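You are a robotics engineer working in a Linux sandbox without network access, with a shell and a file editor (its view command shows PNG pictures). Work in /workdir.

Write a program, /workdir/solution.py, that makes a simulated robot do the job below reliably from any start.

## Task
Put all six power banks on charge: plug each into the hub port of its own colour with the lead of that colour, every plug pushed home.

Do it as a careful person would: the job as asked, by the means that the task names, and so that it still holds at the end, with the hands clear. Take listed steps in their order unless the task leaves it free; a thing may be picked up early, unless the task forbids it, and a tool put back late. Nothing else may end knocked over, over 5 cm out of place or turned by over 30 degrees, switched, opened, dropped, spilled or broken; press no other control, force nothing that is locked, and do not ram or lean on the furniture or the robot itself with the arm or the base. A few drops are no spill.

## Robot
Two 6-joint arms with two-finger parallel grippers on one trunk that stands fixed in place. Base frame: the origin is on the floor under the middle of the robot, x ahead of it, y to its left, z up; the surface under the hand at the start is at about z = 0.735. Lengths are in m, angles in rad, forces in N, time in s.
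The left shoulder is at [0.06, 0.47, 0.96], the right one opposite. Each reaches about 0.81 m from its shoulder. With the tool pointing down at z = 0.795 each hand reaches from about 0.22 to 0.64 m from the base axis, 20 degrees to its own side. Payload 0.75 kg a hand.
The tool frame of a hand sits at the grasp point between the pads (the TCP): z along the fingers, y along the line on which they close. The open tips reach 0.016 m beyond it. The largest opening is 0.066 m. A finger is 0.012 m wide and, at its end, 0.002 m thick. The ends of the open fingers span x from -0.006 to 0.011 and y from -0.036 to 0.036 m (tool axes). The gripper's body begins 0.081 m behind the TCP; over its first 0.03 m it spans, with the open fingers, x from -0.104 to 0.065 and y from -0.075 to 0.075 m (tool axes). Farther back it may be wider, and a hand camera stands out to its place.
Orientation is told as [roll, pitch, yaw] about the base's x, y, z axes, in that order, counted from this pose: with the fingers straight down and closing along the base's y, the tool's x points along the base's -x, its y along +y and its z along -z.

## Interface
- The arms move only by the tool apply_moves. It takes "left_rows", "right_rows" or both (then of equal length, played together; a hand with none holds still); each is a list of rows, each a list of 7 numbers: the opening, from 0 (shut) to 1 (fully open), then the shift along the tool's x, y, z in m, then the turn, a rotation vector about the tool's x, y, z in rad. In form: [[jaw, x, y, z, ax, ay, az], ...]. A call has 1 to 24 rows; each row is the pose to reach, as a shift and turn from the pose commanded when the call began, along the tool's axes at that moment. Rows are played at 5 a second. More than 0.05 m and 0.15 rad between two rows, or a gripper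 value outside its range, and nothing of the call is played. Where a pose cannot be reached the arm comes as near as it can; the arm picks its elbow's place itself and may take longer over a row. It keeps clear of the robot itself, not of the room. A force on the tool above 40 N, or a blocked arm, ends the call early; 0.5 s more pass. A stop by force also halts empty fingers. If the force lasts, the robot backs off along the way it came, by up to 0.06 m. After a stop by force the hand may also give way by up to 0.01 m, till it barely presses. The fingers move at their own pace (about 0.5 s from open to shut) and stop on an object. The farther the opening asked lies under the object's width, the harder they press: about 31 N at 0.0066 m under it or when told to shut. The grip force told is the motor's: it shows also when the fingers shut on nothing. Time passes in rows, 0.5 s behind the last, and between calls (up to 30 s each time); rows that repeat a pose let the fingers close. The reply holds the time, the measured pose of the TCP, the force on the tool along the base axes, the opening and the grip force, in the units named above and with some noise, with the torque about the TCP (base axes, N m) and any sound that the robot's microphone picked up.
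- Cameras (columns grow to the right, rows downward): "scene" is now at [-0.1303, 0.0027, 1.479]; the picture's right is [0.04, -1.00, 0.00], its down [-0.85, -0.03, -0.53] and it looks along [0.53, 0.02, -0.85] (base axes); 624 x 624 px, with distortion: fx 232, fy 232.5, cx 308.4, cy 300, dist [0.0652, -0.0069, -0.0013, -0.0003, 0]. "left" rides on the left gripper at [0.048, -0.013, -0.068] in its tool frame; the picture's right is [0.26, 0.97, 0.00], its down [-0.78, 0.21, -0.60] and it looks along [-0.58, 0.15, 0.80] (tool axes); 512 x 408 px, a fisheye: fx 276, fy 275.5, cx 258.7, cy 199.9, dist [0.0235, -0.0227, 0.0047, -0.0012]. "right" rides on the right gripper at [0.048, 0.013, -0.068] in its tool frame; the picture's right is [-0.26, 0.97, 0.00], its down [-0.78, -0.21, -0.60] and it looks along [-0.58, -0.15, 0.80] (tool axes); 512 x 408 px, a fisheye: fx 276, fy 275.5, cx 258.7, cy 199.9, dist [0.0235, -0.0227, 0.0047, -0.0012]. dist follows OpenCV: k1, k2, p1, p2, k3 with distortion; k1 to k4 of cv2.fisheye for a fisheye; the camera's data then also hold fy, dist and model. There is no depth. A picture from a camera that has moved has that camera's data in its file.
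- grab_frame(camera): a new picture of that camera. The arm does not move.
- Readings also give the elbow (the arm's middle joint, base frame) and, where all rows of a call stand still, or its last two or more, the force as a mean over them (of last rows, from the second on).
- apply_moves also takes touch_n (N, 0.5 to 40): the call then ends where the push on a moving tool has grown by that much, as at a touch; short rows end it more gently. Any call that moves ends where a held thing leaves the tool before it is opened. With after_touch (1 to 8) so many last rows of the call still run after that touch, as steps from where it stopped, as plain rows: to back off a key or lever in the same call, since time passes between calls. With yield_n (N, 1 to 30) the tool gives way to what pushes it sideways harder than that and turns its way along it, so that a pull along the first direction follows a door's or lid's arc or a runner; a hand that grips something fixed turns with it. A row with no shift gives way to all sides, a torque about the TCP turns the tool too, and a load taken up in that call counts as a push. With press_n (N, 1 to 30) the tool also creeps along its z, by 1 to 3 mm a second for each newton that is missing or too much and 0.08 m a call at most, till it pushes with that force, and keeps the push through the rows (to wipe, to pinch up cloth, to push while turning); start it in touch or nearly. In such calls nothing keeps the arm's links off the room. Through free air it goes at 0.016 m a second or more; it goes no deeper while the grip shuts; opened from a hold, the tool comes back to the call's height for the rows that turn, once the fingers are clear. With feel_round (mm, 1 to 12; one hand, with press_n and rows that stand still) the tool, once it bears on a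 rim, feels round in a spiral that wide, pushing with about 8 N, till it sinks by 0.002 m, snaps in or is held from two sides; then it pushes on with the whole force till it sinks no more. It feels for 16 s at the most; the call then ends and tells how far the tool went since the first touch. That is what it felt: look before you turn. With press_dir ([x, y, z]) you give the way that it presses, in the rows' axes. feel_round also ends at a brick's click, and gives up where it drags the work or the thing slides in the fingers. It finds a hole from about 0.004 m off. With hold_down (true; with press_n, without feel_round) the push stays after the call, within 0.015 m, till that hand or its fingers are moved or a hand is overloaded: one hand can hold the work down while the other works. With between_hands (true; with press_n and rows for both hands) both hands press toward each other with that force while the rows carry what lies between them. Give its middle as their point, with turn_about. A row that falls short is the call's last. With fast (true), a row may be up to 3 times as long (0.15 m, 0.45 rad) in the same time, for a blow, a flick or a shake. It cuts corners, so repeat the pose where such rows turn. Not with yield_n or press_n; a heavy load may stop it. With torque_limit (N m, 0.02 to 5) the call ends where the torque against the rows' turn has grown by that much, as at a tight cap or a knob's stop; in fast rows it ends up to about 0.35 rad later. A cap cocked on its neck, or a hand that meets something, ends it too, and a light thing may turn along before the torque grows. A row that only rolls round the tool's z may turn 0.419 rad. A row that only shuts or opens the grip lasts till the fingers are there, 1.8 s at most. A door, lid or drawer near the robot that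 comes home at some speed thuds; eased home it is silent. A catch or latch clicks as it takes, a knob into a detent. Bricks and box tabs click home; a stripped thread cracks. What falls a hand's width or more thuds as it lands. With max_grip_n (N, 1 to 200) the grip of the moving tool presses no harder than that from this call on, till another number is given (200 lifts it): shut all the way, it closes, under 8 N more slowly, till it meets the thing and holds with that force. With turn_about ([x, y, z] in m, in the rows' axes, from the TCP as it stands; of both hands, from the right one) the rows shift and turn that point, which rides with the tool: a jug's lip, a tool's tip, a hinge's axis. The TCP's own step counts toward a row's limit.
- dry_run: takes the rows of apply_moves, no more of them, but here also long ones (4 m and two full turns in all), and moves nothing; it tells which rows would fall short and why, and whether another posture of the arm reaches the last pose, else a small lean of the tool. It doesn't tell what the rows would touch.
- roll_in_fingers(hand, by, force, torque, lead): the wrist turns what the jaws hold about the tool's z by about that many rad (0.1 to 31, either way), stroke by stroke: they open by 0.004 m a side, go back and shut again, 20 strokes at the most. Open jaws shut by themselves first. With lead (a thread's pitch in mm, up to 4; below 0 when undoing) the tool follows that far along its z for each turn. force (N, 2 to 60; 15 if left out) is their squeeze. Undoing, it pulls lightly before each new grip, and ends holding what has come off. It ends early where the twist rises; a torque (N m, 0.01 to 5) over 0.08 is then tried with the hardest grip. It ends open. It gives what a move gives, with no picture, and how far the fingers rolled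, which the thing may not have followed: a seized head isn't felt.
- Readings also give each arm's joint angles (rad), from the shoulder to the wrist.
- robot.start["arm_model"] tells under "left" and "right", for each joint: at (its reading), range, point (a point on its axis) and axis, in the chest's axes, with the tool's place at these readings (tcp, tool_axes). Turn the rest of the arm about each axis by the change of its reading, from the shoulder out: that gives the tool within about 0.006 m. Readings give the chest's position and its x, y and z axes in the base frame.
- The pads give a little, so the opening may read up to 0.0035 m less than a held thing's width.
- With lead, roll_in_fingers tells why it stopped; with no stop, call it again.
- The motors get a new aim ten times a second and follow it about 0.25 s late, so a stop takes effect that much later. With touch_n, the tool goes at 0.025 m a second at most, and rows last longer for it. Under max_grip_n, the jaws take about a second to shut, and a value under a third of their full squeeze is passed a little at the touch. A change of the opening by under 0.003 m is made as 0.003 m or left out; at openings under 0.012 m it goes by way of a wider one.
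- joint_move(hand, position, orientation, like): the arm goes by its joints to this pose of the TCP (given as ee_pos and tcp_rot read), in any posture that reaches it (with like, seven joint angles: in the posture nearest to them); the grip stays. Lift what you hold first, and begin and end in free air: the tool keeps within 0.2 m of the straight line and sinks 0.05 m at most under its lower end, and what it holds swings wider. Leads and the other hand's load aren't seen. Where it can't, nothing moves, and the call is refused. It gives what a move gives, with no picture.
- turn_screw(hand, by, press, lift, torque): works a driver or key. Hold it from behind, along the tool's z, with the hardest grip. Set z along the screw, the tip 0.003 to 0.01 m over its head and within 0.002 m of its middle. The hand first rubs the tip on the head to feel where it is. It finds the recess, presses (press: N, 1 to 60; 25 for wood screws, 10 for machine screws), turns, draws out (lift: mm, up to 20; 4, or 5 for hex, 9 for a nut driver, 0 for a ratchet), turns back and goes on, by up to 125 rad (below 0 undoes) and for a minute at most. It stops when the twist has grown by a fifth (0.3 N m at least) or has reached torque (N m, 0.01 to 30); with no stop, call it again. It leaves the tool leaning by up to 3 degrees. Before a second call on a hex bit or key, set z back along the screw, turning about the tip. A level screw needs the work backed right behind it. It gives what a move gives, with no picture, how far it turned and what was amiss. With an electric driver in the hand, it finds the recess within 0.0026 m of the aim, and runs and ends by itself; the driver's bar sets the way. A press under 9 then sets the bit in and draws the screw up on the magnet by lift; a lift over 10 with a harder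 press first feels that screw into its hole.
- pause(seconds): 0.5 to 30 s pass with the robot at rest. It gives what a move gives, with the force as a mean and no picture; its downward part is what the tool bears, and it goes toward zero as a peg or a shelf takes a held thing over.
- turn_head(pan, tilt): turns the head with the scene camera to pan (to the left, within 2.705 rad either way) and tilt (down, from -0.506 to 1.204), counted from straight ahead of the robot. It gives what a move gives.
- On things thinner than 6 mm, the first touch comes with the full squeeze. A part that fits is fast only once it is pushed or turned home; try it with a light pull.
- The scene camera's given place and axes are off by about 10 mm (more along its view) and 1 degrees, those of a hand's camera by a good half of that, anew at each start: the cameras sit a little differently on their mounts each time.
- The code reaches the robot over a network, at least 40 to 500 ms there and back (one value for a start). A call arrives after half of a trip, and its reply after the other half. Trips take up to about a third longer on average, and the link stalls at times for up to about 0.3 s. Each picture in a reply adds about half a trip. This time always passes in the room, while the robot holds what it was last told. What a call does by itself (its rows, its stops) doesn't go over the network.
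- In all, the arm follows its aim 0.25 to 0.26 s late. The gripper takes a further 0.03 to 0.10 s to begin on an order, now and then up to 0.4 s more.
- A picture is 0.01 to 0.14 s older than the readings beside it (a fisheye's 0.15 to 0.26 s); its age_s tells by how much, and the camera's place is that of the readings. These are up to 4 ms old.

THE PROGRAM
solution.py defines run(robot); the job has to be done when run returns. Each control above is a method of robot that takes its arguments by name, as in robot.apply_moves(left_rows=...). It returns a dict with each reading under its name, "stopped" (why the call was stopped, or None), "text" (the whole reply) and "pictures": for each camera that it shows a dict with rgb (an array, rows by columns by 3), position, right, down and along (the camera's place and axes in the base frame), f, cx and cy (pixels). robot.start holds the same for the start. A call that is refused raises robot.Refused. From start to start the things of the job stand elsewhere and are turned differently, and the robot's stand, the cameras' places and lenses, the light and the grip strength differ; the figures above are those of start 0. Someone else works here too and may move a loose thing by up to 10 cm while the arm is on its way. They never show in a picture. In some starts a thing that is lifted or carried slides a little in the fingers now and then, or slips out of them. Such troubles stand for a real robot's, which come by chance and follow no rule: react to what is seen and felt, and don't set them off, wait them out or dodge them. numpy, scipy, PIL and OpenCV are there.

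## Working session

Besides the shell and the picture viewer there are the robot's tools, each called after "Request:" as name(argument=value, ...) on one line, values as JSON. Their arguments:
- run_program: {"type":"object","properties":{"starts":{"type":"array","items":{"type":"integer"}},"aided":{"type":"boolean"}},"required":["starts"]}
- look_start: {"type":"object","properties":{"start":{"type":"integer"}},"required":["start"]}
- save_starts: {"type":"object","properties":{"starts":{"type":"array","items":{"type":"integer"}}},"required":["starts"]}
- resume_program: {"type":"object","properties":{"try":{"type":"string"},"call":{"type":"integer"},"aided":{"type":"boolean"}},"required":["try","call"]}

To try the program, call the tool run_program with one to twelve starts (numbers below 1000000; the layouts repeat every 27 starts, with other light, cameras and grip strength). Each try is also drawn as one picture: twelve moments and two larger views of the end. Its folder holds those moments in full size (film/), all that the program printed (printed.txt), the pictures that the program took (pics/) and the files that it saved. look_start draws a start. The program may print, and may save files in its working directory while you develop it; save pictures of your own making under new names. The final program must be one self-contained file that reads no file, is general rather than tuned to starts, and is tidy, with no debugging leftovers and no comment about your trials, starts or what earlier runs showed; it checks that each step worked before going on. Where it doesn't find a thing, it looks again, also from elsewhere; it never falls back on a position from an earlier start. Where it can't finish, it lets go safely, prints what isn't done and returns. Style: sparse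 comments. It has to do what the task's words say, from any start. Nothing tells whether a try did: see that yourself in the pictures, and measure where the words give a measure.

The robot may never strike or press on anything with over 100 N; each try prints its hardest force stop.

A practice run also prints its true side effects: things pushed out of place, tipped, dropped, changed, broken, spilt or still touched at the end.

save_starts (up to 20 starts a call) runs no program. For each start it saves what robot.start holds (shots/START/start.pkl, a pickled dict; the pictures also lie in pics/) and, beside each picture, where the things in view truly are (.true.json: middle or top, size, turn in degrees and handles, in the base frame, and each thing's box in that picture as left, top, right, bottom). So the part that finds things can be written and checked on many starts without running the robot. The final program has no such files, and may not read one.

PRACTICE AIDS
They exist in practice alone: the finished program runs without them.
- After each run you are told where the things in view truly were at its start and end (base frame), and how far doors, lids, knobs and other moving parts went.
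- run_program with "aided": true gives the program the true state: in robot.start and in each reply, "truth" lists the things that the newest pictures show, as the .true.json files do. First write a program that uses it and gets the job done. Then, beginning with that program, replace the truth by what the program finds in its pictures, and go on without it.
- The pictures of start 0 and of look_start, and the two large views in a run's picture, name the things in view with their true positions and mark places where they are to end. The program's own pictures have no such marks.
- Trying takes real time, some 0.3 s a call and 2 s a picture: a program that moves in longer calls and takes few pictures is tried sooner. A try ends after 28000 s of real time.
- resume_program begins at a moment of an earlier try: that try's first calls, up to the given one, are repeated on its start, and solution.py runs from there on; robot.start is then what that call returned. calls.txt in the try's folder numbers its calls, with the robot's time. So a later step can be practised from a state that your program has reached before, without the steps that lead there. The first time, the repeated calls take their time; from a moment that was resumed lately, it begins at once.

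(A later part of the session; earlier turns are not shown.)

```bash
cd /workdir; grep -n "green wide\|wide green" -A45 runs/040_start67/printed.txt 2>/dev/null | sed 's/  */ /g' | head -90; ls; ls runs | tail -5
```

```text
12: saw wide green plug 0.91 [380.1 327.1] -25
13- saw narrow green plug 0.43 [275. 330.2] 0
14-[29] saw wide red plug 0.93 [547.9 297.5] 15
15- saw narrow red plug 0.94 [562.6 257.9] 15
16-[32] saw narrow blue plug 0.77 [ 500.5 -402.5] 20
17- saw wide white plug 0.92 [ 403.7 -335.5] -25
18- saw narrow white plug 0.31 [ 229. -466.4] 40
19- saw narrow white plug 0.91 [ 387.3 -372. ] -25
20-[34] saw narrow blue plug 0.91 [ 550.3 -443.5] 20
21- saw narrow blue plug 0.43 [ 532.8 -410.9] 15
22- saw wide pink plug 0.69 [ 577.2 -511.6] 0
23- saw narrow pink plug 0.78 [ 577. -553.6] 0
24-[36] saw wide blue plug 0.93 [ 527.8 -402.2] 20
25- saw narrow blue plug 0.97 [ 542.1 -439.5] 20
26- saw wide pink plug 0.82 [ 565.2 -504.6] 0
27- saw narrow pink plug 0.87 [ 566.2 -545.6] 0
28-[39] saw wide red plug 0.97 [545.4 305.9] 15
29- saw narrow red plug 0.98 [558.3 267.6] 15
30- saw wide yellow plug 1.00 [494.3 193.7] 10
31- saw narrow yellow plug 1.00 [502.3 153.4] 10
32- line red 56 True
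33- lies [ 68.7 400.9 4. ] [ 0. 0. 26.8] 0.00 [ 89.1 366. 4. ] [ 0. 0. 26.8] 0.00
34-NOTE draw wide red plug 0.07 0.00 [26.5 14. ] bend [406.6 239.6 737. ]
35-NOTE draw narrow red plug 0.06 0.00 [29.6 5. ] bend [406.6 239.6 737. ]
36-PLAN narrow red plug cost 0.06 left 0.35 False [117. 376.9 4. ] [ 0. 0. 26.8] from [ 89.1 366. 4. ] [ 0. 0. 26.8]
37-[41] mid 0.97 60 [555.8 282.5 737.4] [ 0.8 -0.1 18.6]
38-[43] near 0.93 53 [554.3 283.8 738.4] [-0.7 -0.3 18.9] 0.7
39- down [-2.4 -1.9 0.7] [-10.4 4.4 9.1]
40-[48] open 0.85 45 [-19.2 1.1 21.5] [ 0.3 -161. -0.9] width 0.0108
41- carried [-10.8 5.7 2.1] 0.0108
42-STEP narrow red plug 54
43-[57] saw wide red plug 0.99 [545.4 306.7] 20
44- saw narrow red plug 0.99 [587.4 254.4] 15
45- saw wide yellow plug 0.99 [493.8 192.8] 10
46- saw narrow yellow plug 0.99 [501.9 152.4] 10
47- line red 56 True
48- lies [ 68.5 401.7 4. ] [ 0. 0. 31.8] 0.00 [120.3 359.1 4. ] [ 0. 0. 26.8] 0.00
49- ferry cost 0.68 left 0 8 [-50. 64. 0.] [ 0. 0. -0.] lean 0.00
50-FERRY red left 28 [-50. 64.] -0
51-[59] tug shift 1,2 0.92 width 1.8 [ 2.9 -0. 5.2] [-7.7 6.1 10.6]
52- lifted [0. 0. 0.] [ 1.1 -1.8 -5.7]
53-STEP wide red plug 76
54-[78] saw wide red plug 0.97 [371.4 24.9] -15
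55- saw narrow red plug 1.00 [346.2 -26.2] -20
56- saw narrow red plug 0.58 [222.5 19.3] 150
57- saw narrow yellow plug 0.46 [509.6 210. ] 20
--
113: saw wide green plug 0.94 [380.8 323.5] -20
114- saw narrow green plug 0.97 [364.7 286.2] -25
115- saw narrow green plug 0.41 [296.6 365.1] 145
116- line yellow 54 True
117- lies [ 45.2 292.5 4. ] [ 0. 0. 21.8] 0.00 [ 61.6 256.3 4. ] [ 0. 0. 21.8] 0.00
118-NOTE draw wide yellow plug 0.07 0.00 [27.7 11.6] bend [361.3 152.6 737. ]
119-NOTE draw narrow yellow plug 1.16 0.00 [29.9 2.1] bend [361.3 152.6 737. ]
120-PLAN wide yellow plug cost 0.07 left 0.35 False [ 69.9 309.5 4. ] [ 0. 0. 21.8] from [ 45.2 292.5 4. ] [ 0. 0. 21.8]
121-[171] mid 1.00 79 [496.6 207.1 738. ] [-0.1 -0.2 12.3]
122-[173] near 0.91 68 [496.4 208.9 738.2] [ 1.1 -0.2 12.6] 0.7
123- down [-0. -2.4 1.4] [-3.1 2.9 9. ]
124-[178] open 0.86 62 [-19.4 2.8 23. ] [ -0.2 -160.4 1.7] width 0.015
125- carried [-8.1 4.8 2.4] 0.015
126-STEP wide yellow plug 183
127-[186] saw wide yellow plug 0.98 [526.3 198.6] 5
128- saw narrow yellow plug 0.99 [505.2 155.1] 10
129: saw wide green plug 0.98 [377. 316.5] -25
130- saw narrow green plug 0.99 [360. 280.9] -25
131- line yellow 56 True
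132- lies [ 71.6 292.4 4. ] [ 0. 0. 16.8] 0.00 [ 59.8 245.5 4. ] [ 0. 0. 21.8] 0.00
133- ferry cost 0.87 left 0 8 [-50. 8. 0.] [ 0. 0. -0.] lean 0.00
134-FERRY yellow left 28 [-50. 8.] -0
135-[188] tug shift 2,4 0.97 width 2.1 [ 1.8 -1. 8.9] [-0.4 1.6 7.7]
136- lifted [0. 0. 0.] [ 0.9 -1.3 -7.4]
137-STEP wide yellow plug 202
138-[204] saw wide yellow plug 0.97 [348.8 -32.1] -15
139- saw narrow yellow plug 0.99 [337.5 -77.2] -15
140- saw narrow yellow plug 0.56 [235.2 6.7] 20
141- saw narrow yellow plug 0.64 [209.9 -47.1] 165
142- line yellow 55 True
143-PLAN wide yellow plug cost 0.00 left 0.45 False dock from [-54.8 30.2 4. ] [ 0. 0. -3.2]
144-[206] mid 1.00 76 [353.9 -35.2 738.5] [ 0.4 1.2 -16.4]
145-[208] near 0.86 63 [354.1 -35.1 739.6] [ 0.8 1.1 -16.3] 0.7
146- down [ 0.5 -0.3 1. ] [-4.3 10.6 5.4]
147-[212] open 0.88 61 [-17.3 0.2 24.7] [ -0.4 -153.2 0.2] width 0.015
148- carried [ 5.1 -13.6 -6.8] 0.015
149-[215] entry p 46 0.94 s 70 0.97 hold [-17.3 0.1 24.1] 27.1 tip [-40. -39.3 9.3] [ 0.2 0.8 -0.2]
150-[218] brace right [ 90. -93. 86.4] [-38.3 150. 8.8] [3.2 2.9 6.3] [ 0.2 -0.6 20.1]
151-[222] down p 48 0.98 s 69 1.00 hold [-17.3 0.2 24.2] 27.2 tip [-19.3 0.4 1.7] [0.3 0.2 0.2]
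152-[224] al0 p 45 0.90 s 67 1.00 hold [-17.3 0.1 24.2] 27.2 tip [-7.8 1.2 -2.9] [ 0.5 0.2 -0.2]
153-[226] al1 p 44 0.90 s 82 0.98 hold [-17.3 0.2 24. ] 26.8 tip [-0.1 0.2 0.7] [-0.2 -0.5 0.2]
154- push 1.5 [ 1.9 -0.2 -0. ] F [-8. 7.9 3.2]
155- push 1.5 [ 2.3 -0.6 -0.1] F [-9.4 8.9 4.2]
an1.py
an10.py
an11.py
an12.py
an13.py
an2.py
an3.py
an4.py
an5.py
an6.py
an7.py
an8.py
an9.py
ba0.py
ba1.py
ba2.py
ba3.py
ba4.py
build.py
cam.py
colstat.py
dev.py
e1.py
e2.py
e3.py
e4.py
e5.py
e6.py
ed.py
edge0.py
exp1.py
exp2.py
exp3.py
exp4.py
exp5.py
exp6.py
final.py
fing0.py
fing1.py
fing2.py
kin.py
lay.py
lib0.py
lint.py
mont.py
pics
plat.py
res.py
runs
shots
solution.py
src
start0
summ.py
t_al.py
t_brace.py
t_brace2.py
t_close.py
t_cord.py
t_cord2.py
t_cord3.py
t_end.py
t_f.py
t_f2.py
t_ferry.py
t_g2.py
t_gl.py
t_gl2.py
t_gl3.py
t_guard.py
t_hold.py
t_hub.py
t_land.py
t_lay.py
t_line.py
t_lu.py
t_mask.py
t_near.py
t_out.py
t_ov.py
t_ov2.py
t_ov3.py
t_ov4.py
t_ov5.py
t_pl.py
t_plan.py
t_plat.py
t_plat2.py
t_plat3.py
t_plat4.py
t_play.py
t_port.py
t_port2.py
t_post.py
t_side.py
t_slide.py
t_snd.py
t_st.py
t_stop.py
t_v.py
t_w.py
t_w2.py
t_w3.py
t_w4.py
t_w5.py
t_y.py
tmp
v1.py
w0.py
x_hair.py
x_plat.py
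x_plat2.py
xferry.py
xlib.py
040_start63
040_start64
040_start67
040_start68
040_start74
```

```bash
cd /workdir; sed 's/  */ /g' runs/040_start67/printed.txt | awk '/PLAN wide green plug.*dock/{f=1} f{print; n++} n>85{exit}' | cut -c1-200
```

```text
PLAN wide green plug cost 0.00 right 0.45 False dock from [-29.9 7.2 4. ] [0. 0. 7.]
[386] mid 0.75 57 [369.3 -60.2 736.2] [-1.1 1.2 -6.1]
[388] near 0.66 47 [372.7 -60.5 735.5] [-0.6 3.9 -6.2] 0.4
 down [ 0.2 -0.8 4.1] [ 4.3 8.3 -6.5]
[392] open 0.74 50 [-8.2 0.7 24.2] [ 1.2 -150.2 -0.2] width 0.015
 carried [-2.3 -5.9 2.6] 0.015
[395] entry p 56 0.92 SLID(0.37) s 138 0.86 hold [-5.1 -0.5 18. ] 28.0 tip [-35.1 -38.9 11.4] [-0.4 -2.1 -0.7]
[397] down p 51 0.85 s 144 0.94 hold [-5. -0.3 17.9] 27.8 tip [-22.4 -1.4 -3.5] [-0.6 -0.6 0. ]
[399] al0 p 56 0.92 s 159 0.90 hold [-4.6 -0.3 17.4] 28.2 tip [-6.1 -2.3 -0.8] [-0.6 0.6 -0.2]
[401] al1 p 47 0.80 s 169 0.88 hold [-4.5 -0.2 17.3] 28.8 tip [-0.6 0.7 0.5] [-0. 0.4 0.5]
 push 1.5 [ 1.6 -0.5 -0.9] F [ -4.3 -10.2 1.8]
 push 1.5 [ 2.5 0.3 -1.2] F [ -5.1 -13. 2.1]
 push 4.0 [ 2.8 0.2 -1.3] F [-7.6 -7.5 2.7]
 push 7.0 [ 4.3 -0.6 -1.1] F [-10.8 -12.2 1.4]
 push 7.0 [ 4.3 -0.6 -1.2] F [-11. -10.5 2.7]
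 push 9.5 [ 4.6 -0.7 -1.2] F [-12.8 -7.8 3.9]
 push 12.0 [ 6.7 -1. -1.3] F [-16.3 -12.6 2.3]
 push 12.0 [ 6.9 -1. -1.3] F [-17.9 -17.4 2.4]
 push 14.0 [ 7.4 -0.8 -1.3] F [-17.4 -7.5 4.7]
 push 16.0 [ 9.5 -1. -1.6] F [-19.5 -8.8 2.9]
 push 16.0 [ 9.5 -1. -1.6] F [-19.9 -7.9 4.1]
 push 18.0 [ 9.7 -1. -1.6] F [-21.1 -10.2 3.9]
 push 20.0 [ 9.8 -1. -1.6] F [-21.1 -9.9 3.7]
 push 22.0 [ 9.8 -0.9 -1.6] F [-21. -9.4 3.7]
[417] end p 45 0.76 SLID(0.69) s 182 0.88 hold [-4.1 0. 16.4] 29.2 tip [ 7.2 0.3 -0.2] [ 0. 1. -0.]
 push 1.5 [ 0. -0.1 -0. ] F [-4.3 -4.9 5.7]
 push 4.0 [ 0.1 -0.2 -0.1] F [-6.3 -3.3 5. ]
 push 7.0 [ 0.1 -0.4 -0.1] F [-10. -6.8 3.3]
 push 9.5 [ 0.3 -0.5 -0.1] F [-13.5 -12.8 3. ]
 push 12.0 [ 0.3 -0.3 -0.2] F [-16.7 -14.4 3. ]
 push 14.0 [ 0.5 -0.4 -0.2] F [-18.5 -12. 3.9]
 push 16.0 [ 0.6 -0.5 -0.2] F [-20.2 -11.7 3.2]
 push 18.0 [ 0.8 -0.6 -0.3] F [-21.7 -10.7 4.4]
 push 20.0 [ 0.9 -0.5 -0.3] F [-21.8 -11.1 4.8]
 push 22.0 [ 1. -0.5 -0.5] F [-20.4 -5.4 5. ]
[429] end p 44 0.75 s 184 0.90 hold [-4. -0. 16.3] 28.9 tip [ 7.1 0.4 -0.2] [ 0. 0.7 -0. ]
 push 1.5 [-0.1 -0.2 0.2] F [ -4.8 -12.7 3.2]
 push 4.0 [ 0.2 -0.1 -0. ] F [-4.9 1.2 6.9]
 push 7.0 [ 0.1 -0.4 -0. ] F [-8.9 -6.4 4.5]
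 push 9.5 [ 0.2 -0.5 -0. ] F [-14.4 -17.4 4.3]
 push 12.0 [ 0.4 -0.5 0.3] F [-15.6 -10.5 3.9]
 push 14.0 [ 0.5 -0.7 0.2] F [-19.6 -18.8 5.4]
 push 16.0 [ 0.7 -0.6 0.2] F [-18.6 -7.6 4.8]
 push 18.0 [ 0.8 -0.7 0.1] F [-19.9 -5.7 5.6]
 push 20.0 [ 0.8 -0.8 0.1] F [-19.6 -2.5 4.9]
 push 22.0 [ 0.9 -0.7 0.1] F [-21.7 -11.8 4. ]
[441] end p 44 0.75 s 182 0.90 hold [-4. 0.1 16.1] 28.7 tip [6.8 0.5 0. ] [-0. 0.6 0.2]
[445] seat s 241 0.93 p 51 0.86 [-1.9 -0. -0.1] [ 0.1 1.2 -0.7]
HOME wide green plug 445
[448] saw narrow green plug 0.98 [ 348.8 -131.1] -40
PLAN narrow green plug cost 0.00 right 0.45 False dock from [-34.2 -67.4 4. ] [ 0. 0. -28.]
[450] mid 0.98 57 [ 350.1 -135.1 734.6] [ -1.7 1.2 -38. ]
[452] near 0.74 39 [ 351. -135.6 734.9] [ -2.8 0.4 -38. ] 0.7
 down [1.8 2.1 5.7] [ 1.2 1.2 -6.9]
[456] open 0.65 34 [-13.5 -2.5 27.5] [ -0.4 -154.4 -2.1] width 0.0108
 carried [-4.3 -8.7 2. ] 0.0108
[459] entry p 29 0.76 s 186 0.96 hold [-11.7 -0.6 25.9] 25.7 tip [-87.7 -3.1 2.5] [-0.8 -0.1 -0.6]
[461] down p 34 0.89 SLID(0.66) s 201 0.91 hold [-9.8 -0.2 23. ] 26.1 tip [-24.8 -3.3 -0.8] [-0.7 0.6 -0.1]
[463] al0 p 30 0.88 s 214 0.90 hold [-9.6 -0.1 22.5] 25.7 tip [-8.3 0.6 0.5] [-0. -0.2 0.2]
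[465] al1 p 31 0.86 s 197 0.87 hold [-9.6 -0.1 22.7] 26.8 tip [-0.7 0.6 -0. ] [0.1 0.9 0.2]
 push 1.5 [ 1.1 -0.3 -0.6] F [-3.5 -4.2 2.2]
 push 4.0 [ 2.4 -0.1 -0.7] F [ -8.7 -11.8 1.2]
 push 4.0 [ 2.7 0.3 -0.7] F [-7.9 -7.3 2.2]
 push 7.0 [ 3.1 0.3 -0.8] F [-9.8 -3.8 1.7]
 push 9.5 [ 3.4 0.4 -0.8] F [-13.9 -9.7 1.1]
 push 12.0 [ 4.6 -0.1 -0.7] F [-13.7 -4. 1.5]
 push 12.0 [ 4.8 -0.2 -0.8] F [-14.1 -3.9 2.3]
 push 14.0 [ 5.1 -0.4 -0.8] F [-19.2 -12.1 1.2]
 push 16.0 [ 9.3 -1.4 -0.2] F [-20.2 -10.7 1.8] heard: snap
[479] seat s 205 0.90 p 42 0.86 [ 0.6 -0.1 -0. ] [-0.1 -0.3 -0.7]
HOME narrow green plug 479
[481] saw wide blue plug 0.97 [ 525. -400.7] 20
 saw narrow blue plug 0.96 [ 539.5 -438.9] 20
 saw wide pink plug 0.81 [ 563. -505.] 0
 saw narrow pink plug 0.77 [ 564.8 -547.1] -5
 saw narrow white plug 0.56 [ 433.3 -333.3] -10
 saw narrow white plug 0.44 [ 418.3 -380.3] -45
 line blue 56 True
 lies [ 193.8 -295.7 4. ] [ 0. 0. 31.9] 0.00 [ 215.8 -330.2 4. ] [ 0. 0. 31.9] 0.00
 ferry cost 1.56 right 0 8 [-35. -89. 0.] [ 0. 0. -0.] lean 0.00
FERRY blue right 28 [-35. -89.] -0
[483] tug shift -7,-8 0.92 width 2.4 [2.4 3.6 2.7] [-3.2 1.5 8.8]
 lifted [0. 0. 0.] [ 0.5 -0.4 -7.5]
STEP wide blue plug 504
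[506] saw wide blue plug 0.93 [ 345.4 -124.4] -10
 saw narrow blue plug 0.95 [ 331.2 -183.7] -15
```

```bash
cd /workdir; cat src/c_tplug.py | head -70; cat t_snd.py; cat summ.py; cat xlib.py; cat final.py
```

```text
# ---------------------------------------------------------------- the plugs
# A plug's frame: in the middle of the face that the blade stands on, x along the blade, z out of a broad side.

WIDE, NARROW = 0, 1
BODY = np.array([(0.028, 0.016, 0.008), (0.024, 0.012, 0.008)])
BLADE = np.array([(0.0088, 0.0124, 0.0044), (0.0064, 0.0084, 0.0025)])
BOOT = [0.008, 0.0032, 0.00225]
ROUND = 0.0012
PLUG_TINTS = np.r_[TINTS[:WHITE], [[-0.5, 0.1, 1.2]]]


def name(key):
    return f"{('wide', 'narrow')[key[1]]} {COLOURS[key[0]]} plug"


def mate(key):
    return key[0], 1 - key[1]


def port(key):
    colour, kind = key
    return pose((0, PORT_Y[colour], PORT_Z) if kind == WIDE else (BANK_X, BANK_Y[colour], BANK_Z))


def plug_edges(kind, colour, M, lit=False, bare=True):
    eye, E, tint = inv(M)[:3, 3], Edges(), PLUG_TINTS[colour]
    body, blade = BODY[kind], BLADE[kind]
    E.add_box(eye, body * (-1, -0.5, -0.5), body * (0, 0.5, 0.5), ROUND, 0.0015, tint, 1, lit=lit)
    if bare:
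        E.add_box(eye, blade * (0, -0.5, -0.5), blade * (1, 0.5, 0.5), 0.0003, 0.0015, (0, 0, 0), 2)
    for side in (1, -1):
        out = side * np.cross(EX, eye) / (norm(eye[1:]) + 1e-9)
        E.add(-(body[0] + 0.001) * EX + BOOT[1] * out, -(body[0] + BOOT[0]) * EX + BOOT[2] * out, 6, out, tint * (not lit), 3)
    E = E.array()
    # Drop points that lie in front of another part of the plug, or behind it.
    ray = E[:, :3] - eye
    line = E[:, None, :3] + (ray / np.linalg.norm(ray, axis=1, keepdims=True))[:, None] * np.linspace(-0.03, 0.03, 61)[:, None]
    x, y, z = line[..., 0], abs(line[..., 1]), abs(line[..., 2])
    pad = 0.0006
    in_body = ((x < pad) & (x > -body[0] - pad) & (y < body[1] / 2 + pad) & (z < body[2] / 2 + pad)).any(1)
    in_boot = ((x < -body[0]) & (x > -body[0] - 2 * BOOT[0]) & (np.hypot(y, z) < BOOT[1] + pad)).any(1)
    return E[np.where(E[:, 12] == 1, ~in_boot, ~in_body)]


def lying(x, y, yaw, kind, edgewise=False):
    """A plug on the table, flat or on its side, with the middle of its body at x, y."""
    return flat(x, y, TABLE + BODY[kind][2 - edgewise] / 2, yaw) @ twist((BODY[kind][0] / 2, 0, 0, edgewise * np.pi / 2, 0, 0))


def on_side(X):
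    return bool(abs(X[2, 1]) > 0.8)


def righted(X):
    """A plug's frame, rolled so that z comes out of the side that lies uppermost."""
    return X @ pose(R=rot(-np.pi / 2 * round(np.arctan2(X[2, 1], X[2, 2]) / np.pi * 2 if on_side(X) else 2 * (X[2, 2] < 0)) * EX))


def girth(X, kind):
    return BODY[kind][1 + on_side(X)]


def plug_probes(kind, colour, M, gap):
    """Points that must show the plug's colour (+1) and points that must not (-1), with weights."""
    E = plug_edges(kind, colour, M)
    rim = E[E[:, 12] != 2]
    core = [(-t * BODY[kind][0], 0, 0) for t in (0.3, 0.5, 0.7)] + [(-BODY[kind][0] - t * BOOT[0], 0, 0) for t in (0.3, 0.6, 0.9, 1.2)]
    on, off = np.r_[rim[:, :3] - gap * rim[:, 6:9], np.repeat(core, 3, 0)], rim[:, :3] + gap * rim[:, 6:9]
from dev import *
import re
for run in sorted(glob.glob('runs/03[5-9]_*')+glob.glob('runs/04*_*')):
    if not os.path.exists(run+'/plays.pkl'): continue
    P=pickle.load(open(run+'/plays.pkl','rb'))
    ev=[(p['n'],p['hand'][0],l) for p in P for l in p['text'] if 'heard' in l]
    snaps=sum('snap' in e[2] for e in ev)
    other=[(n,h,l[7:60]) for n,h,l in ev if l.strip()!='heard: snap' and not re.fullmatch(r'heard: (a )?snap.{0,30}',l)]
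    print(run[5:],snaps,other)
import sys,re,glob
def summ(f,only=False):
    out=[]; line=''; al=0; pushes=[]; gl=0
    def flush():
        nonlocal line,al,pushes
        if al: line+=' al%d'%al; al=0
        if pushes: line+=' push<%s,%s>%s'%(pushes[-1][0],pushes[-1][1],'*' if any(p[2] for p in pushes) else ''); pushes=[]
    for l in open(f):
        calls=re.findall(r'\[(\d+)\]',l); t=re.sub(r'^(\[\d+\])+','',l).strip()
        if calls: n=calls[-1]
        if t.startswith('PLAN'):
            m=re.match(r'PLAN (\w+) (\w+) plug cost (\S+) (\w+) (\S+) (\w+) (dock|\S)',t); line+='[%s] %s%s c%s %s %s%s%s:'%(n,m[2][0],m[1][0].upper(),m[3],m[4][0],m[5],' T'*(m[6]=='True'),'' if m[7]=='dock' else ' RELAY')
        elif t.startswith(('mid','near','open')): line+=' '+t[0]+(t.split()[1][1:] if t.split()[1][0]=='0' else '1')
        elif re.match(r'al\d',t):
            if pushes: flush()
            al+=1
        elif t.startswith('push'):
            m=re.match(r'push (\S+) \[ *(\S+)',t); pushes.append((m[1],m[2],'snap' in t))
        elif t.startswith('seat'):
            flush(); m=re.search(r'p (\d+) (\S+) \[ *(\S+)',t); line+=' seat(%s,%s,%s)'%(m[1],m[2],m[3])
        elif t.startswith(('HOME','STEP')):
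            flush(); w=t.split(); out.append(line+' '+w[0]+' '+w[2][0]+w[1][0].upper()); line=''
        elif t.startswith('EDGE') or 'ing again' in t or 'Traceback' in t or 'Error' in t or t.startswith('NOTE'):
            flush(); out.append(line+' !! [%s] '%n+t.replace('; trying again','')); line=''
        elif t.startswith(('TUG','AGAIN')): w=t.split(); line+='[%s] %s %s%s %s'%(n,w[0],w[2][0],w[1][0].upper(),' '.join(w[4:6]))
        elif t.startswith('FERRY'): line+='[%s] '%n+re.sub(r'\.\d?| (?= )','',t)
        elif t.startswith('line'): line+=' L'+t.split()[2]+t.split()[3][0]+' '
        elif t.startswith('tug'): line+=' '+' '.join(t.split()[2:6])
        elif t.startswith('CHECKED'): out.append(line+' '+t); line=''
        elif t.startswith('SHORT'): flush(); line+=' '+t[:70]
        elif t.startswith('RESULT'): out.append(t)
        if 'SLID' in t: line+=' SLID'
    for l in out:
        if not only or not re.search(r'^( L\w+ )*\[\d+\] \w\w c\S+ \w \S+: m\S+ n\S+ o\S+ al\d push<[^>]*>\* seat\([^)]*\) HOME',l): print(l)
if __name__=='__main__':
    only='-q' in sys.argv
    for a in sys.argv[1:]:
        for d in sorted(glob.glob('runs/'+a+('*' if '_' not in a else ''))): print('==',d[5:]); summ(d+'/printed.txt',only)


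import pickle, traceback
np.set_printoptions(suppress=True,linewidth=250,precision=1)
PLAYS=[]; CALLS=[0]; SHOTS=[]; LIMIT=[24]; SCENE=False; JOB=[None]
def log(*a): print(*a)
class Rec:
    def __init__(s,r): s.r=r; s.start=r.start; s.Refused=r.Refused
    def __getattr__(s,name):
        f=getattr(s.r,name)
        def g(**kw):
            CALLS[0]+=1; return f(**kw)
        return g
def show(T): return '%s %s'%(T[:3,3]*1e3,rotvec(T)/DEG)
def shot(a,tag,margin=2):
    p=a.look(margin); j=JOB[0]
    SHOTS.append(dict(tag=tag,n=CALLS[0],hand=a.hand,cam=p.cam,tool=a.tool,read=a.read,mount=a.mount,width=a.width,lens=(p.f,p.c,p.k),S=j.station,home=set(j.home),offered=set(j.offered),told=p.told))
    print('[%d]'%CALLS[0],end='')
    return p
def txt(a): return [l for l in a.reply['text'].split('\n') if not l.startswith(('left_','right_','chest','head','time','left j','right j'))]
_play=Arm.play
def play(self,aims,jaw=None,**how):
    try: _play(self,aims,jaw,**how)
    finally:
        r=self.reply; h=self.hand
        PLAYS.append(dict(n=CALLS[0],hand=h,aim=self.aim,read=self.read,q=self.q,lag=self.lag,force=self.force,ft=r[h+'_ft_force'],torque=r[h+'_torque'],J=self.forward(self.q)[1],raw=r[h+'_joint angles'],text=txt(self),last=aims[-3:],keys=[k for k in r if 'mean' in k]))
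Arm.play=play
def run(robot):
    job=JOB[0]=Job(Rec(robot))
    try: job.work(); job.finish()
    except Exception: traceback.print_exc(file=__import__('sys').stdout)
    finally:
        pickle.dump(SHOTS,open('shots.pkl','wb')); pickle.dump(PLAYS,open('plays.pkl','wb'))
        print(' '*2300); print('RESULT',len(job.home),'home; tries',sum(job.tries.values()),'missing',' '.join(COLOURS[k[0]][0]+'WN'[k[1]] for k in KEYS if k not in job.home))
import glob,re
src=''.join(open(f).read() for f in sorted(glob.glob('/workdir/src/*.py')))
src=''.join(l for l in src.splitlines(True) if not l.rstrip().endswith('#D'))
src=re.sub(r"shot\(([\w.]+), (?:'\w+'|tag)(?:, (\d))?\)",lambda m:'%s.look(%s)'%(m[1],m[2] or ''),src)
src=src.replace(', tag,',',').replace(', tag)',')')
src=re.sub(r", '(?:edge|glance|cord|entry|down|end|again)'(?=[,)])",'',src).replace(", 'al%d' % k",'')
open('/workdir/solution.py','w').write(src)
print([l for l in src.splitlines() if re.search(r"log\(|shot\(|\btag\b|SHOTS|CALLS|show\(|#D|info\b",l)])
print([l.strip()[:90] for l in src.splitlines() if re.search(r"[ (]'\w+'",l)])
```

```bash
cd /workdir; cat ed.py; grep -n "pushes" src/g_job.py; grep -n "^TIP\|^FINGER\|TIP =" src/*.py; cat src/c_ucord.py; cat src/e_room.py; sed -n 150,320p src/f_plan.py
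```

```text
def sub(f,a,b,cnt=1):
    f='/workdir/src/'+f+'.py'; s=open(f).read(); assert a in s,(f,a); open(f,'w').write(s.replace(a,b) if cnt==0 else s.replace(a,b,cnt))
def cut(f,a,b,new):
    f='/workdir/src/'+f+'.py'; s=open(f).read(); i=s.index(a); j=s.index(b,i) if b else len(s); open(f,'w').write(s[:i]+new+s[j:])
50:        self.tries, self.snags, self.fails, self.pushes, self.tugs, self.tips = (Counter() for _ in range(6))
669:        self.pushes[key] += stage == len(FORCES)
694:            self.pushes[key] += arm.adrift
695:        self.pushes[key] += 2 * (arm.snaps > snaps)
741:        self.pushes[key] = 0
764:        """Takes a plug that stands part of the way in its port, and pushes it home."""
785:        plan, X, pushed = self.port_plan(key), None, self.pushes[key] >= 2
804:        self.pushes[key] = min(self.pushes[key], 1)
858:            doubt = self.fails[mate(key)] if key in self.home else key in self.pushes and key not in self.seen
src/b_hand.py:5:TIP = 0.016
src/g_job.py:12:TIP_OVER = 0.75


# ---------------------------------------------------------------- the cords

CORD = 0.26
CORD_Z = TABLE + 0.002
LINK = 0.005


def boot_end(X, kind):
    return put(X, -(BODY[kind][0] + BOOT[0]) * EX)


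def follow_cord(pics, colour, starts, ways, length, edge):
    """The line of a cord, one point a link, from one of the starts on as far as the pictures agree on it; from one picture it is level."""
    rng, gains, solid = np.random.default_rng(1), [], len(pics) > 1
    for pic in pics:
        own = cv2.GaussianBlur(pic.maps[colour], (0, 0), 1.2 + solid)
        broad = cv2.erode(pic.maps[colour], np.ones((15, 15)))
        covered = cv2.dilate(np.delete(pic.maps, colour, 0).max(0), np.ones((3, 3)))
        gains.append(np.maximum(np.minimum(own / 0.8, 1) - 0.5 * cv2.dilate(broad, np.ones((15, 15))), 0.3 * covered))
    ways = np.resize(ways, (480, 3))
    paths, score = (np.resize(starts, (480, 3)) + rng.normal(size=(480, 3)) * (0.003, 0.003, 0.002 * solid))[:, None], np.zeros(480)
    best = (0.0, paths[0])
    for _ in range(int(length / LINK)):
        parent = np.arange(6000) % len(paths)
        bend = rng.normal(size=(len(parent), 3)) * (0.17, 0.17, 0.1 * solid)
        way = ways[parent] + bend
        way /= np.linalg.norm(way, axis=1, keepdims=True)
        tip = paths[parent, -1] + LINK * way
        tip[:, 2] = np.where(tip[:, 0] > edge - 0.005, np.maximum(tip[:, 2], CORD_Z), tip[:, 2])
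        shown = np.array([np.where(pic.sees(uv), pic.lookup(gain, uv), np.nan) for pic, gain in zip(pics, gains) for uv in [pic.pixels(tip)]])
        count, votes = np.isfinite(shown).sum(0), np.sqrt(shown)
        spared = 0.8 * (count > 2)
        mean = (np.nansum(votes, 0) - spared * np.nan_to_num(votes, nan=1).min(0)) / np.maximum(count - spared, 1)
        match = mean ** 4 * (1 - way[:, 2] ** 2)
        lifted = 0.1 * ramp(tip[:, 2] - CORD_Z, 0, 0.01) + ramp(tip[:, 2] - TABLE, 0.09, 0.2)
        value = score[parent] + (match - 0.2) * np.minimum(count / (1 + solid), 1) ** 2 - 0.03 - 1.2 * (bend ** 2).sum(1) - lifted
        order = np.argsort(-value)
        keep = order[np.sort(np.unique(np.rint(tip[order] / 0.0015), axis=0, return_index=True)[1])[:500]]
        paths, score = np.concatenate([paths[parent[keep]], tip[keep, None]], 1), value[keep]
        ways = (paths[:, -1] - paths[:, -2]) / LINK
        if score[0] > best[0]:
            best = (score[0], paths[0])
    return best[1]


def lead_line(pic, colour, plugs, edge):
    """The line of a cord on the table, from one of the plugs (pose, kind) on, and whether it reaches the other."""
    ends, lines = [np.r_[boot_end(*plug)[:2], CORD_Z] for plug in plugs], []
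    for k, (X, _) in enumerate(plugs):
        line = follow_cord([pic], colour, [ends[k]], [-X[:3, 0] * (1, 1, 0)], CORD + 0.05, edge)
        gaps = np.linalg.norm(line[48:59] - ends[k - 1], axis=1)
        if len(plugs) == 2 and len(gaps) and gaps.min() < 0.012:
            return line[:49 + gaps.argmin()], True
        lines.append(line[:round(CORD / LINK) + 2])
    return max(lines, key=len), False


def middle(line):
    return max(len(line), round(CORD / LINK)) // 2


def across(line):
    sideways = np.cross(np.gradient(line, axis=0), EZ)
    return sideways / (np.linalg.norm(sideways, axis=1, keepdims=True) + 1e-9)


def lying_on(pic, colour, line, others):
    """The one of the other colours that hides a stretch of the cord, if any."""
    fine = np.concatenate([np.linspace(a, b, 5, endpoint=False) for a, b in zip(line, line[1:])])
    uv = pic.pixels(fine[:, None] + np.linspace(-0.004, 0.004, 17)[:, None] * across(fine)[:, None])
    shown = pic.lookup(pic.maps, uv).sum(-1) * pic.sees(uv).all(-1)
    usual = np.median(shown[colour])
    hides = {other: ((shown[colour] < 0.45 * usual) & (shown[other] > 0.5 * usual)).sum() for other in others}
    return max((other for other in others if hides[other] > 1), key=hides.get, default=None)


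def cord_crowding(pics, line):
    """For each point of a cord, a cost for what else lies where the fingers would go, and for not being seen."""
    beside = line[:, None] + np.r_[-0.014:-0.0055:0.001, 0.006:0.0145:0.001][:, None] * across(line)[:, None]
    busy = np.mean([pic.lookup(pic.clutter(), pic.pixels(beside)).mean(1) + 0.1 * ~pic.sees(pic.pixels(line)) for pic in pics], 0)
    return 8 * gaussian_filter1d(busy, 1.5)


# ---------------------------------------------------------------- room for the hand

HUB = (((0, -0.186, -0.02), (0.161, 0.186, 0.057)), ((0.04, -0.18, 0.05), (0.161, 0.18, 0.092)))
PLATFORM = ((-1, -1, 0.6), (0.171, 1, 0.83))
BALLS = np.array([(x, side * y, z, radius) for side in (1, -1) for x, y, z, radius in (
    (0.005, 0.034, 0.01, 0.009), (0.001, 0.034, -0.02, 0.022), (0.009, 0.045, -0.051, 0.024), (0.004, 0.06, -0.086, 0.022),
    (0.053, 0.012, -0.082, 0.013), (-0.085, 0, -0.1, 0.03), (0, 0, -0.14, 0.04))])
Room = namedtuple("Room", "station plugs edge")


def lattice(lo, hi, spacing):
    return np.stack(np.meshgrid(*(np.linspace(a, b, int((b - a) / spacing) + 2) for a, b in zip(lo, hi))), -1).reshape(-1, 3)


def hand_points(width):
    """Points on the fingers, and points on the rest of the hand, in the tool's axes."""
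    fingers = [finger_corner(width, side, which, z) for side in (1, -1) for which in ("front", "back", "front out", "back out")
               for z in np.linspace(TIP, -0.03, 6)]
    roots = lattice((-0.025, -width / 2 - 0.028, -0.06), (0.024, width / 2 + 0.028, -0.035), 0.02)
    bar = lattice((-0.04, -0.075, -0.15), (0.04, 0.075, -0.081), 0.03)
    spine = lattice((-0.104, -0.035, -0.17), (0.07, 0.035, -0.081), 0.035)
    camera = lattice((0.035, -0.035, -0.08), (0.07, 0.035, -0.06), 0.025)
    return np.array(fingers), np.vstack([roots, bar, spine, camera])


def box_gap(P, lo, hi):
    return np.linalg.norm(np.maximum(np.maximum(lo - P, P - hi), 0), axis=-1) + np.minimum(np.maximum(lo - P, P - hi).max(-1), 0)


def body_gap(poses):
    """For each tool pose, the distance of the fully open hand from the robot's platform and the feet of its arms."""
    P = put_all(poses, BALLS[:, :3])
    foot = np.hypot(P[..., 0] - 0.06, abs(P[..., 1]) - 0.47) - np.interp(P[..., 2], (0.855, 0.96), (0.115, 0.065))
    return (np.minimum(box_gap(P, *PLATFORM), foot) - BALLS[:, 3]).min(1)


def plug_box(key):
    """The room that a plug in its port takes, down to what lies under it."""
    (x, y, z), (length, width, height) = port(key)[:3, 3], BODY[key[1]]
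    return (x - length - BOOT[0] - 0.008, y - width / 2, z - 0.04), (x, y + width / 2, z + height / 2)


def clearance(poses, width, room):
    """For each tool pose, the hand's distance from the hub and its plugs, and but for the fingers from the table."""
    fingers, rest = (put_all(np.array(poses), P) for P in hand_points(width))
    points = np.concatenate([fingers, rest], 1)
    local = put(inv(room.station), points)
    gaps = [box_gap(local, *box).min(1) for box in HUB + tuple(map(plug_box, room.plugs))]
    return np.min(gaps + [rest[..., 2].min(1) - TABLE], 0)
    return cost


def plan_relay(arms, key, X, room, taken, roll):
    """A move to a free place on the table from which one grip reaches the port; the plug is put down with this roll."""
    kind, width = key[1], BODY[key[1]][1] + SPARE
    grid = np.array([(x, y, yaw) for x in np.arange(-0.14, -0.035, 0.02) for y in np.arange(-0.34, 0.35, 0.02) for yaw in np.linspace(-1.5, 1.5, 7)])
    spots = np.array([room.station @ flat(x, y, BODY[kind][2] / 2, yaw) for x, y, yaw in grid])
    along = put_all(spots, PLUG_POINTS)
    free = np.linalg.norm(along[:, :, None, :2] - taken[None, None, :, :2], axis=-1).min((1, 2))
    cost = 3 * ramp(free, 0.045, 0.015) + 0.15 * grid[:, 2] ** 2 + 3 * np.linalg.norm(spots[:, :2, 3] - X[:2, 3], axis=1)
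    cost += 2 * ramp(along[:, :, 0].min(1), room.edge + 0.05, room.edge + 0.015)
    ok = along[:, :, 0].min(1) > room.edge + 0.012
    if mate(key) in room.plugs:
        ok &= np.linalg.norm(along[:, 2] - put(room.station @ port(mate(key)), -0.06 * EX), axis=1) < 0.2
    spots, cost = spots[ok], cost[ok] + onward(arms, key, spots[ok], room)
    ok = np.isfinite(cost)
    spots, cost, options = spots[ok] @ twist((0, 0, 0.01 * abs(roll), roll, 0, 0)), cost[ok], []
    for turned in (False, True) if len(spots) else ():
        for first, arm, tilt in grips(arms, key, X, room, turned):
            total = cost + first + turned + (tilt - 0.35) ** 2 + effort(arm, spots @ inv(usual_hold(kind, tilt, turned)), width, room)
            options += [Plan(total[k], arm, tilt, turned, spots[k], False) for k in np.argsort(total)[:4]]
    return with_way(options, key, X, room)


def berth(colour):
    """Where a lead's plugs should lie before they are plugged in: clear of the loop that the lead before it makes."""
    return np.array([-0.05, PORT_Y[colour] - 0.09])


def lane(colour):
    """The room in front of the hub that a lead needs while it is plugged in."""
    return (-0.21, berth(colour)[1] - 0.04, 0), (0, PORT_Y[colour] + 0.01, 0)


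def places(arms, colour, room, taken):
    """The best free places for a lead, as poses of the point between its plugs, each with a cost."""
    grid = np.array(list(product(np.arange(-0.095, 0.25, 0.015), berth(colour)[1] + np.arange(-0.72, 0.72, 0.015), np.linspace(-0.9, 1.2, 8))))
    spots = room.station @ twists(np.c_[grid[:, :2], np.zeros((len(grid), 3)), grid[:, 2]])
    points = put_all(spots, np.array([(x, y, 0) for x in np.linspace(0.01, -HAIRPIN, 7) for y in (-0.028, 0.028)]))
    free = KDTree(taken[:, :2]).query(points[..., :2])[0]
    from_hub = box_gap(put(inv(room.station), points), *HUB[0]).min(1)
    depth = points[:, :6, 0].min(1) - room.edge
    cost = 10 * np.linalg.norm(grid[:, :2] - berth(colour), axis=1) + grid[:, 2] ** 2 + 3 * ramp(free[:, :6].min(1), 0.04, 0.01)
    cost += ramp(free.min(1), 0.03, 0) + ramp(from_hub, 0.04, 0.01) + 2 * ramp(depth, 0.05, 0.02)
    ok = (free[:, :6].min(1) > 0.012) & (from_hub > np.where(grid[:, 0] < -0.03, 0.018, 0.05)) & (depth > 0.02)
    ok &= (abs(points[..., 1] - room.station[1, 3]).max(1) < 0.5) & (points[..., 0].min(1) > PLATFORM[1][0] - 0.013)
    # A lead that is left short of its berth has to lie where the right hand can take it on.
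    short, bends = grid[:, 1] > berth(colour)[1] + 0.04, points[:, -2:].mean(1)
    cost += short * 3 * (ramp(np.linalg.norm((bends - arms[1].points[1])[:, :2], axis=1), 0.55, 0.68) + ramp(bends[:, 0], 0.27, 0.23))
    best = np.concatenate([np.flatnonzero(among)[np.argsort(cost[among])[:count]] for among, count in ((ok & ~short, 400), (ok & short, 120))])
    spots, cost = spots[best], cost[best]
    for kind, y in ((WIDE, 0.028), (NARROW, -0.028)) if len(best) else ():
        cost += 0.6 * np.minimum(onward(arms, (colour, kind), spots @ pose((0, y, BODY[kind][2] / 2)), room), 1.5)
    return spots, cost


def cord_grip(line, i, turn, tilt, lean):
    """The tool's pose for taking a cord at a point of its line, leaning along the cord by `tilt` and across it by `lean`."""
    along = line[i - 2] - line[i + 2]
    tips = flat(*line[i, :2], max(line[i, 2] - 0.01, TABLE - 0.002), np.arctan2(along[1], along[0]))
    return tips @ pose(R=rot(lean * EX)) @ upright((0, 0, 0), turn, tilt) @ pose(-TIP * EZ)


def way_out(line, room):
    """The pull along the table that frees a cord, if it runs under a corner of the hub."""
    under = box_gap(put(inv(room.station), line) * (1, 1, 0), *HUB[0]) < 0.006
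    outward = np.sign(((line - put(room.station, np.mean(HUB[0], 0))) * across(line)).sum(1))
    pull = (across(line) * outward[:, None])[under].sum(0)
    return 0.06 * pull / (norm(pull) + 1e-9) + 0.01 * under.any() * EZ


def ferry_ways(arm, turn, line, i, spots, costs, room):
    """Ways to ferry a lead with this grip, each with its cost and its spot; the hand may lean otherwise at the end."""
    ahead = across(line)[i] * np.sign(across(line)[i] @ (line.mean(0) - line[i]))
    bend = flat(*line[i, :2], TABLE, np.arctan2(ahead[1], ahead[0]))
    leans = np.array(list(product((0, 0.3, -0.3, 0.55, -0.55, 0.8, 1.0), (0, 0.25, -0.25, 0.45, -0.45))))
    grips = np.array([cord_grip(line, i, turn, *lean) for lean in leans])
    pull = way_out(line, room)
    first = effort(arm, grips, CORD_JAW, room) + np.maximum(arm.strain(pose(pull + LAYING[0][1] * EZ) @ grips), 0.5) ** 4
    first = np.where(leans[:, 0] < 0.6, first + leans ** 2 @ (1.5, 6), np.inf)
    for lean, H in zip(leans, inv(bend) @ grips) if np.isfinite(first).any() else ():
        joined = first + ((leans - lean) ** 2).sum(1)
        G, poses = grips[joined.argmin()], np.array([spots @ pose((x - HAIRPIN, 0, z)) @ H for x, z in LAYING])
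        strains = np.array([arm.strain(stage) for stage in poses])
        for early in range(4):
            end = len(LAYING) - early
            total = costs + joined.min() + strains[:end].max(0) ** 2 + 0.3 * lean @ lean + 0.1 * early ** 2
            ok = np.flatnonzero(strains[:end].max(0) < 0.88)
            ok = ok[np.argsort(total[ok])[:40]]
            for k in ok[clearance(poses[end - 1, ok], 0.014, room) > 0.01][:2] if len(ok) else ():
                yield total[k], [G, moved(G, pull), moved(G, pull + LAYING[0][1] * EZ), *poses[:end, k]], spots[k]


def plan_ferry(arms, line, crowd, spots, costs, room):
    """Lifts a lead by the middle of its cord till it hangs, and lays it out with its plugs at one of the spots.

    crowd: a cost for each point of the line.  Gives the arm, the point's number, the tool's poses and the spot.
    """
    holds = sorted((crowd[i] + 0.06 * (i - middle(line)) ** 2, i) for i in range(middle(line) - 2, middle(line) + 3) if line[i, 0] > room.edge - 0.04)
    for own, i in holds if len(spots) else ():
        options = [(cost, arm, way, spot) for arm, turn in product(arms, (0, np.pi)) if own < 0.9
                   for cost, way, spot in ferry_ways(arm, turn, line, i, spots, costs, room)]
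        for cost, arm, way, spot in sorted(options, key=lambda option: option[0]):
            if passable(arm, way, 0.004, room, 0.008):
                log('  ferry cost %.2f' % (own + cost), arm.hand, i - middle(line), len(way), show(inv(room.station) @ spot), 'lean %.2f' % way[0][2, 1])  #D
                return arm, i, way, spot
    return None


def plan_draw(arms, key, X, other, bend, room, taken):
    """A short pull on a plug that brings the middle of its cord into the open, away from the robot and the table's edge."""
    kind, along = key[1], put(X, -BODY[key[1]][0] * EX) - bend
    along = along * (1, 1, 0) / norm(along[:2])
    pulls = np.array([d * rot(a * EZ) @ along for d in (0.03, 0.045, 0.06) for a in np.linspace(-0.9, 0.9, 7)])
    spots, bends = np.array([moved(X, pull) for pull in pulls]), bend + 0.7 * np.outer(pulls @ along, along)
    body, tree = put_all(spots, PLUG_POINTS), KDTree(taken[:, :2])
    free = KDTree(np.r_[taken[:, :2], put(other, PLUG_POINTS)[:, :2]]).query(body[..., :2])[0].min(1)
    cost = 3 * ramp(free, 0.035, 0.015) + 2 * ramp(tree.query(bends[:, :2])[0], 0.025, 0.005) + 10 * (X - other)[:3, 3] @ along
    cost += 30 * np.maximum(max(room.edge, PLATFORM[1][0] + 0.08) - bends[:, 0], 0) + ((pulls - np.outer(pulls @ along, along)) ** 2).sum(1) * 300
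    cost[(free < 0.012) | (body[..., 0].min(1) < room.edge + 0.02) | (box_gap(put(inv(room.station), body), *HUB[0]).min(1) < 0.012)] = np.inf
    options = []
    for first, arm, tilt in grips(arms, key, X, room):
        total = cost + first + (tilt - 0.35) ** 2 + effort(arm, spots @ inv(usual_hold(kind, tilt)), BODY[kind][1] + SPARE, room)
        options.append(Plan(total.min(), arm, tilt, False, spots[total.argmin()], False))
    return with_way(options, key, X, room)


def plan_brace(arm, key, station):
    """The bank to press on, as near to the hub's middle as the other hand at the port allows, and the pose for it."""
    spots = [(bank, station @ upright((x, BANK_Y[bank], BANK_TOP), -arm.side * turn, tilt) @ pose(-TIP * EZ))
             for bank in np.argsort(abs(BANK_Y)) if (BANK_Y[bank] - port(key)[1, 3]) * arm.side > 0.16
             for x in (0.09, 0.07) for turn in (0.5, 0.8) for tilt in (0.45, 0.6)]
    costs = [max(arm.strain([T, moved(T, 0.04 * EZ)]).max(), 0.5) + 0.003 * k for k, (_, T) in enumerate(spots)]
    return spots[np.argmin(costs)] if spots and min(costs) < 0.95 else None


def plan_tug(arms, key, line, room, taken, crowd):
    """Where to take a cord, and where to draw it so that the plug at the line's start comes to lie in the open.

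    crowd: a cost for each point of the line.  Gives the arm, the point's number and the tool's poses.
    """
    options, boxes = [], [HUB[0]] + [plug_box(other) for other in room.plugs]
    pulls = np.array([(d * np.cos(a), d * np.sin(a), 0) for d in (0.04, 0.07, 0.1) for a in np.arange(24) * 15 * DEG])
    for i in range(3, min(len(line) - 2, 30)):
        along, rod = line[i - 2] - line[i + 2], line[i] - line[0]
        if abs(along[2]) > 0.6 * norm(along) or line[i, 2] < TABLE or np.isinf(crowd[i]):
            continue
        ends = line[i] + pulls
        trail = (line[0] - ends) * (1, 1, 0)
        trail /= np.linalg.norm(trail, axis=1, keepdims=True) + 1e-9
        plug = (ends + (norm(rod) + 0.015) * trail) * (1, 1, 0) + CORD_Z * EZ
        gaps = np.min([box_gap(put(inv(room.station), plug), *box) for box in boxes], 0)
        free = np.linalg.norm(plug[:, None, :2] - taken[None, :, :2], axis=-1).min(1)
        cost = 3 * ramp(gaps, 0.06, 0) + ramp(free, 0.04, 0.01) + 3 * ramp(plug[:, 0], room.edge + 0.05, room.edge)
        cost += 0.5 * (1 - trail @ room.station[:3, 0]) + 6 * i * LINK + crowd[i]
        ok = pulls @ rod > 0.2 * np.linalg.norm(pulls, axis=1) * norm(rod)
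        if mate(key) in room.plugs:
            ok &= np.linalg.norm(ends - boot_end(room.station @ port(mate(key)), 1 - key[1]), axis=1) < CORD - i * LINK - 0.025
        for k in np.flatnonzero(ok)[np.argsort(cost[ok])[:4]]:
            for arm in arms:
                for turn, tilt, lean in product((0, np.pi), (0.3, 0, 0.55), (0, 0.35, -0.35)):
                    G = cord_grip(line, i, turn, tilt, lean)
                    way = [G, moved(G, 0.006 * EZ), moved(G, 0.7 * pulls[k] + 0.006 * EZ), moved(G, pulls[k] + (CORD_Z + 0.012 - put(G, TIP * EZ)[2]) * EZ)]
                    strain = arm.strain(way).max()
                    if strain < 0.85:
                        options.append((cost[k] + strain ** 2 + abs(lean), arm, i, way))
    for _, arm, i, way in sorted(options, key=lambda option: option[0]):
        if clearance(way[:1], 0.02, room)[0] > 0.006 and clearance(way[-1:], 0.016, room)[0] > 0.015 and passable(arm, way, 0.004, room, 0.008):
            return arm, i, way
    return None
```

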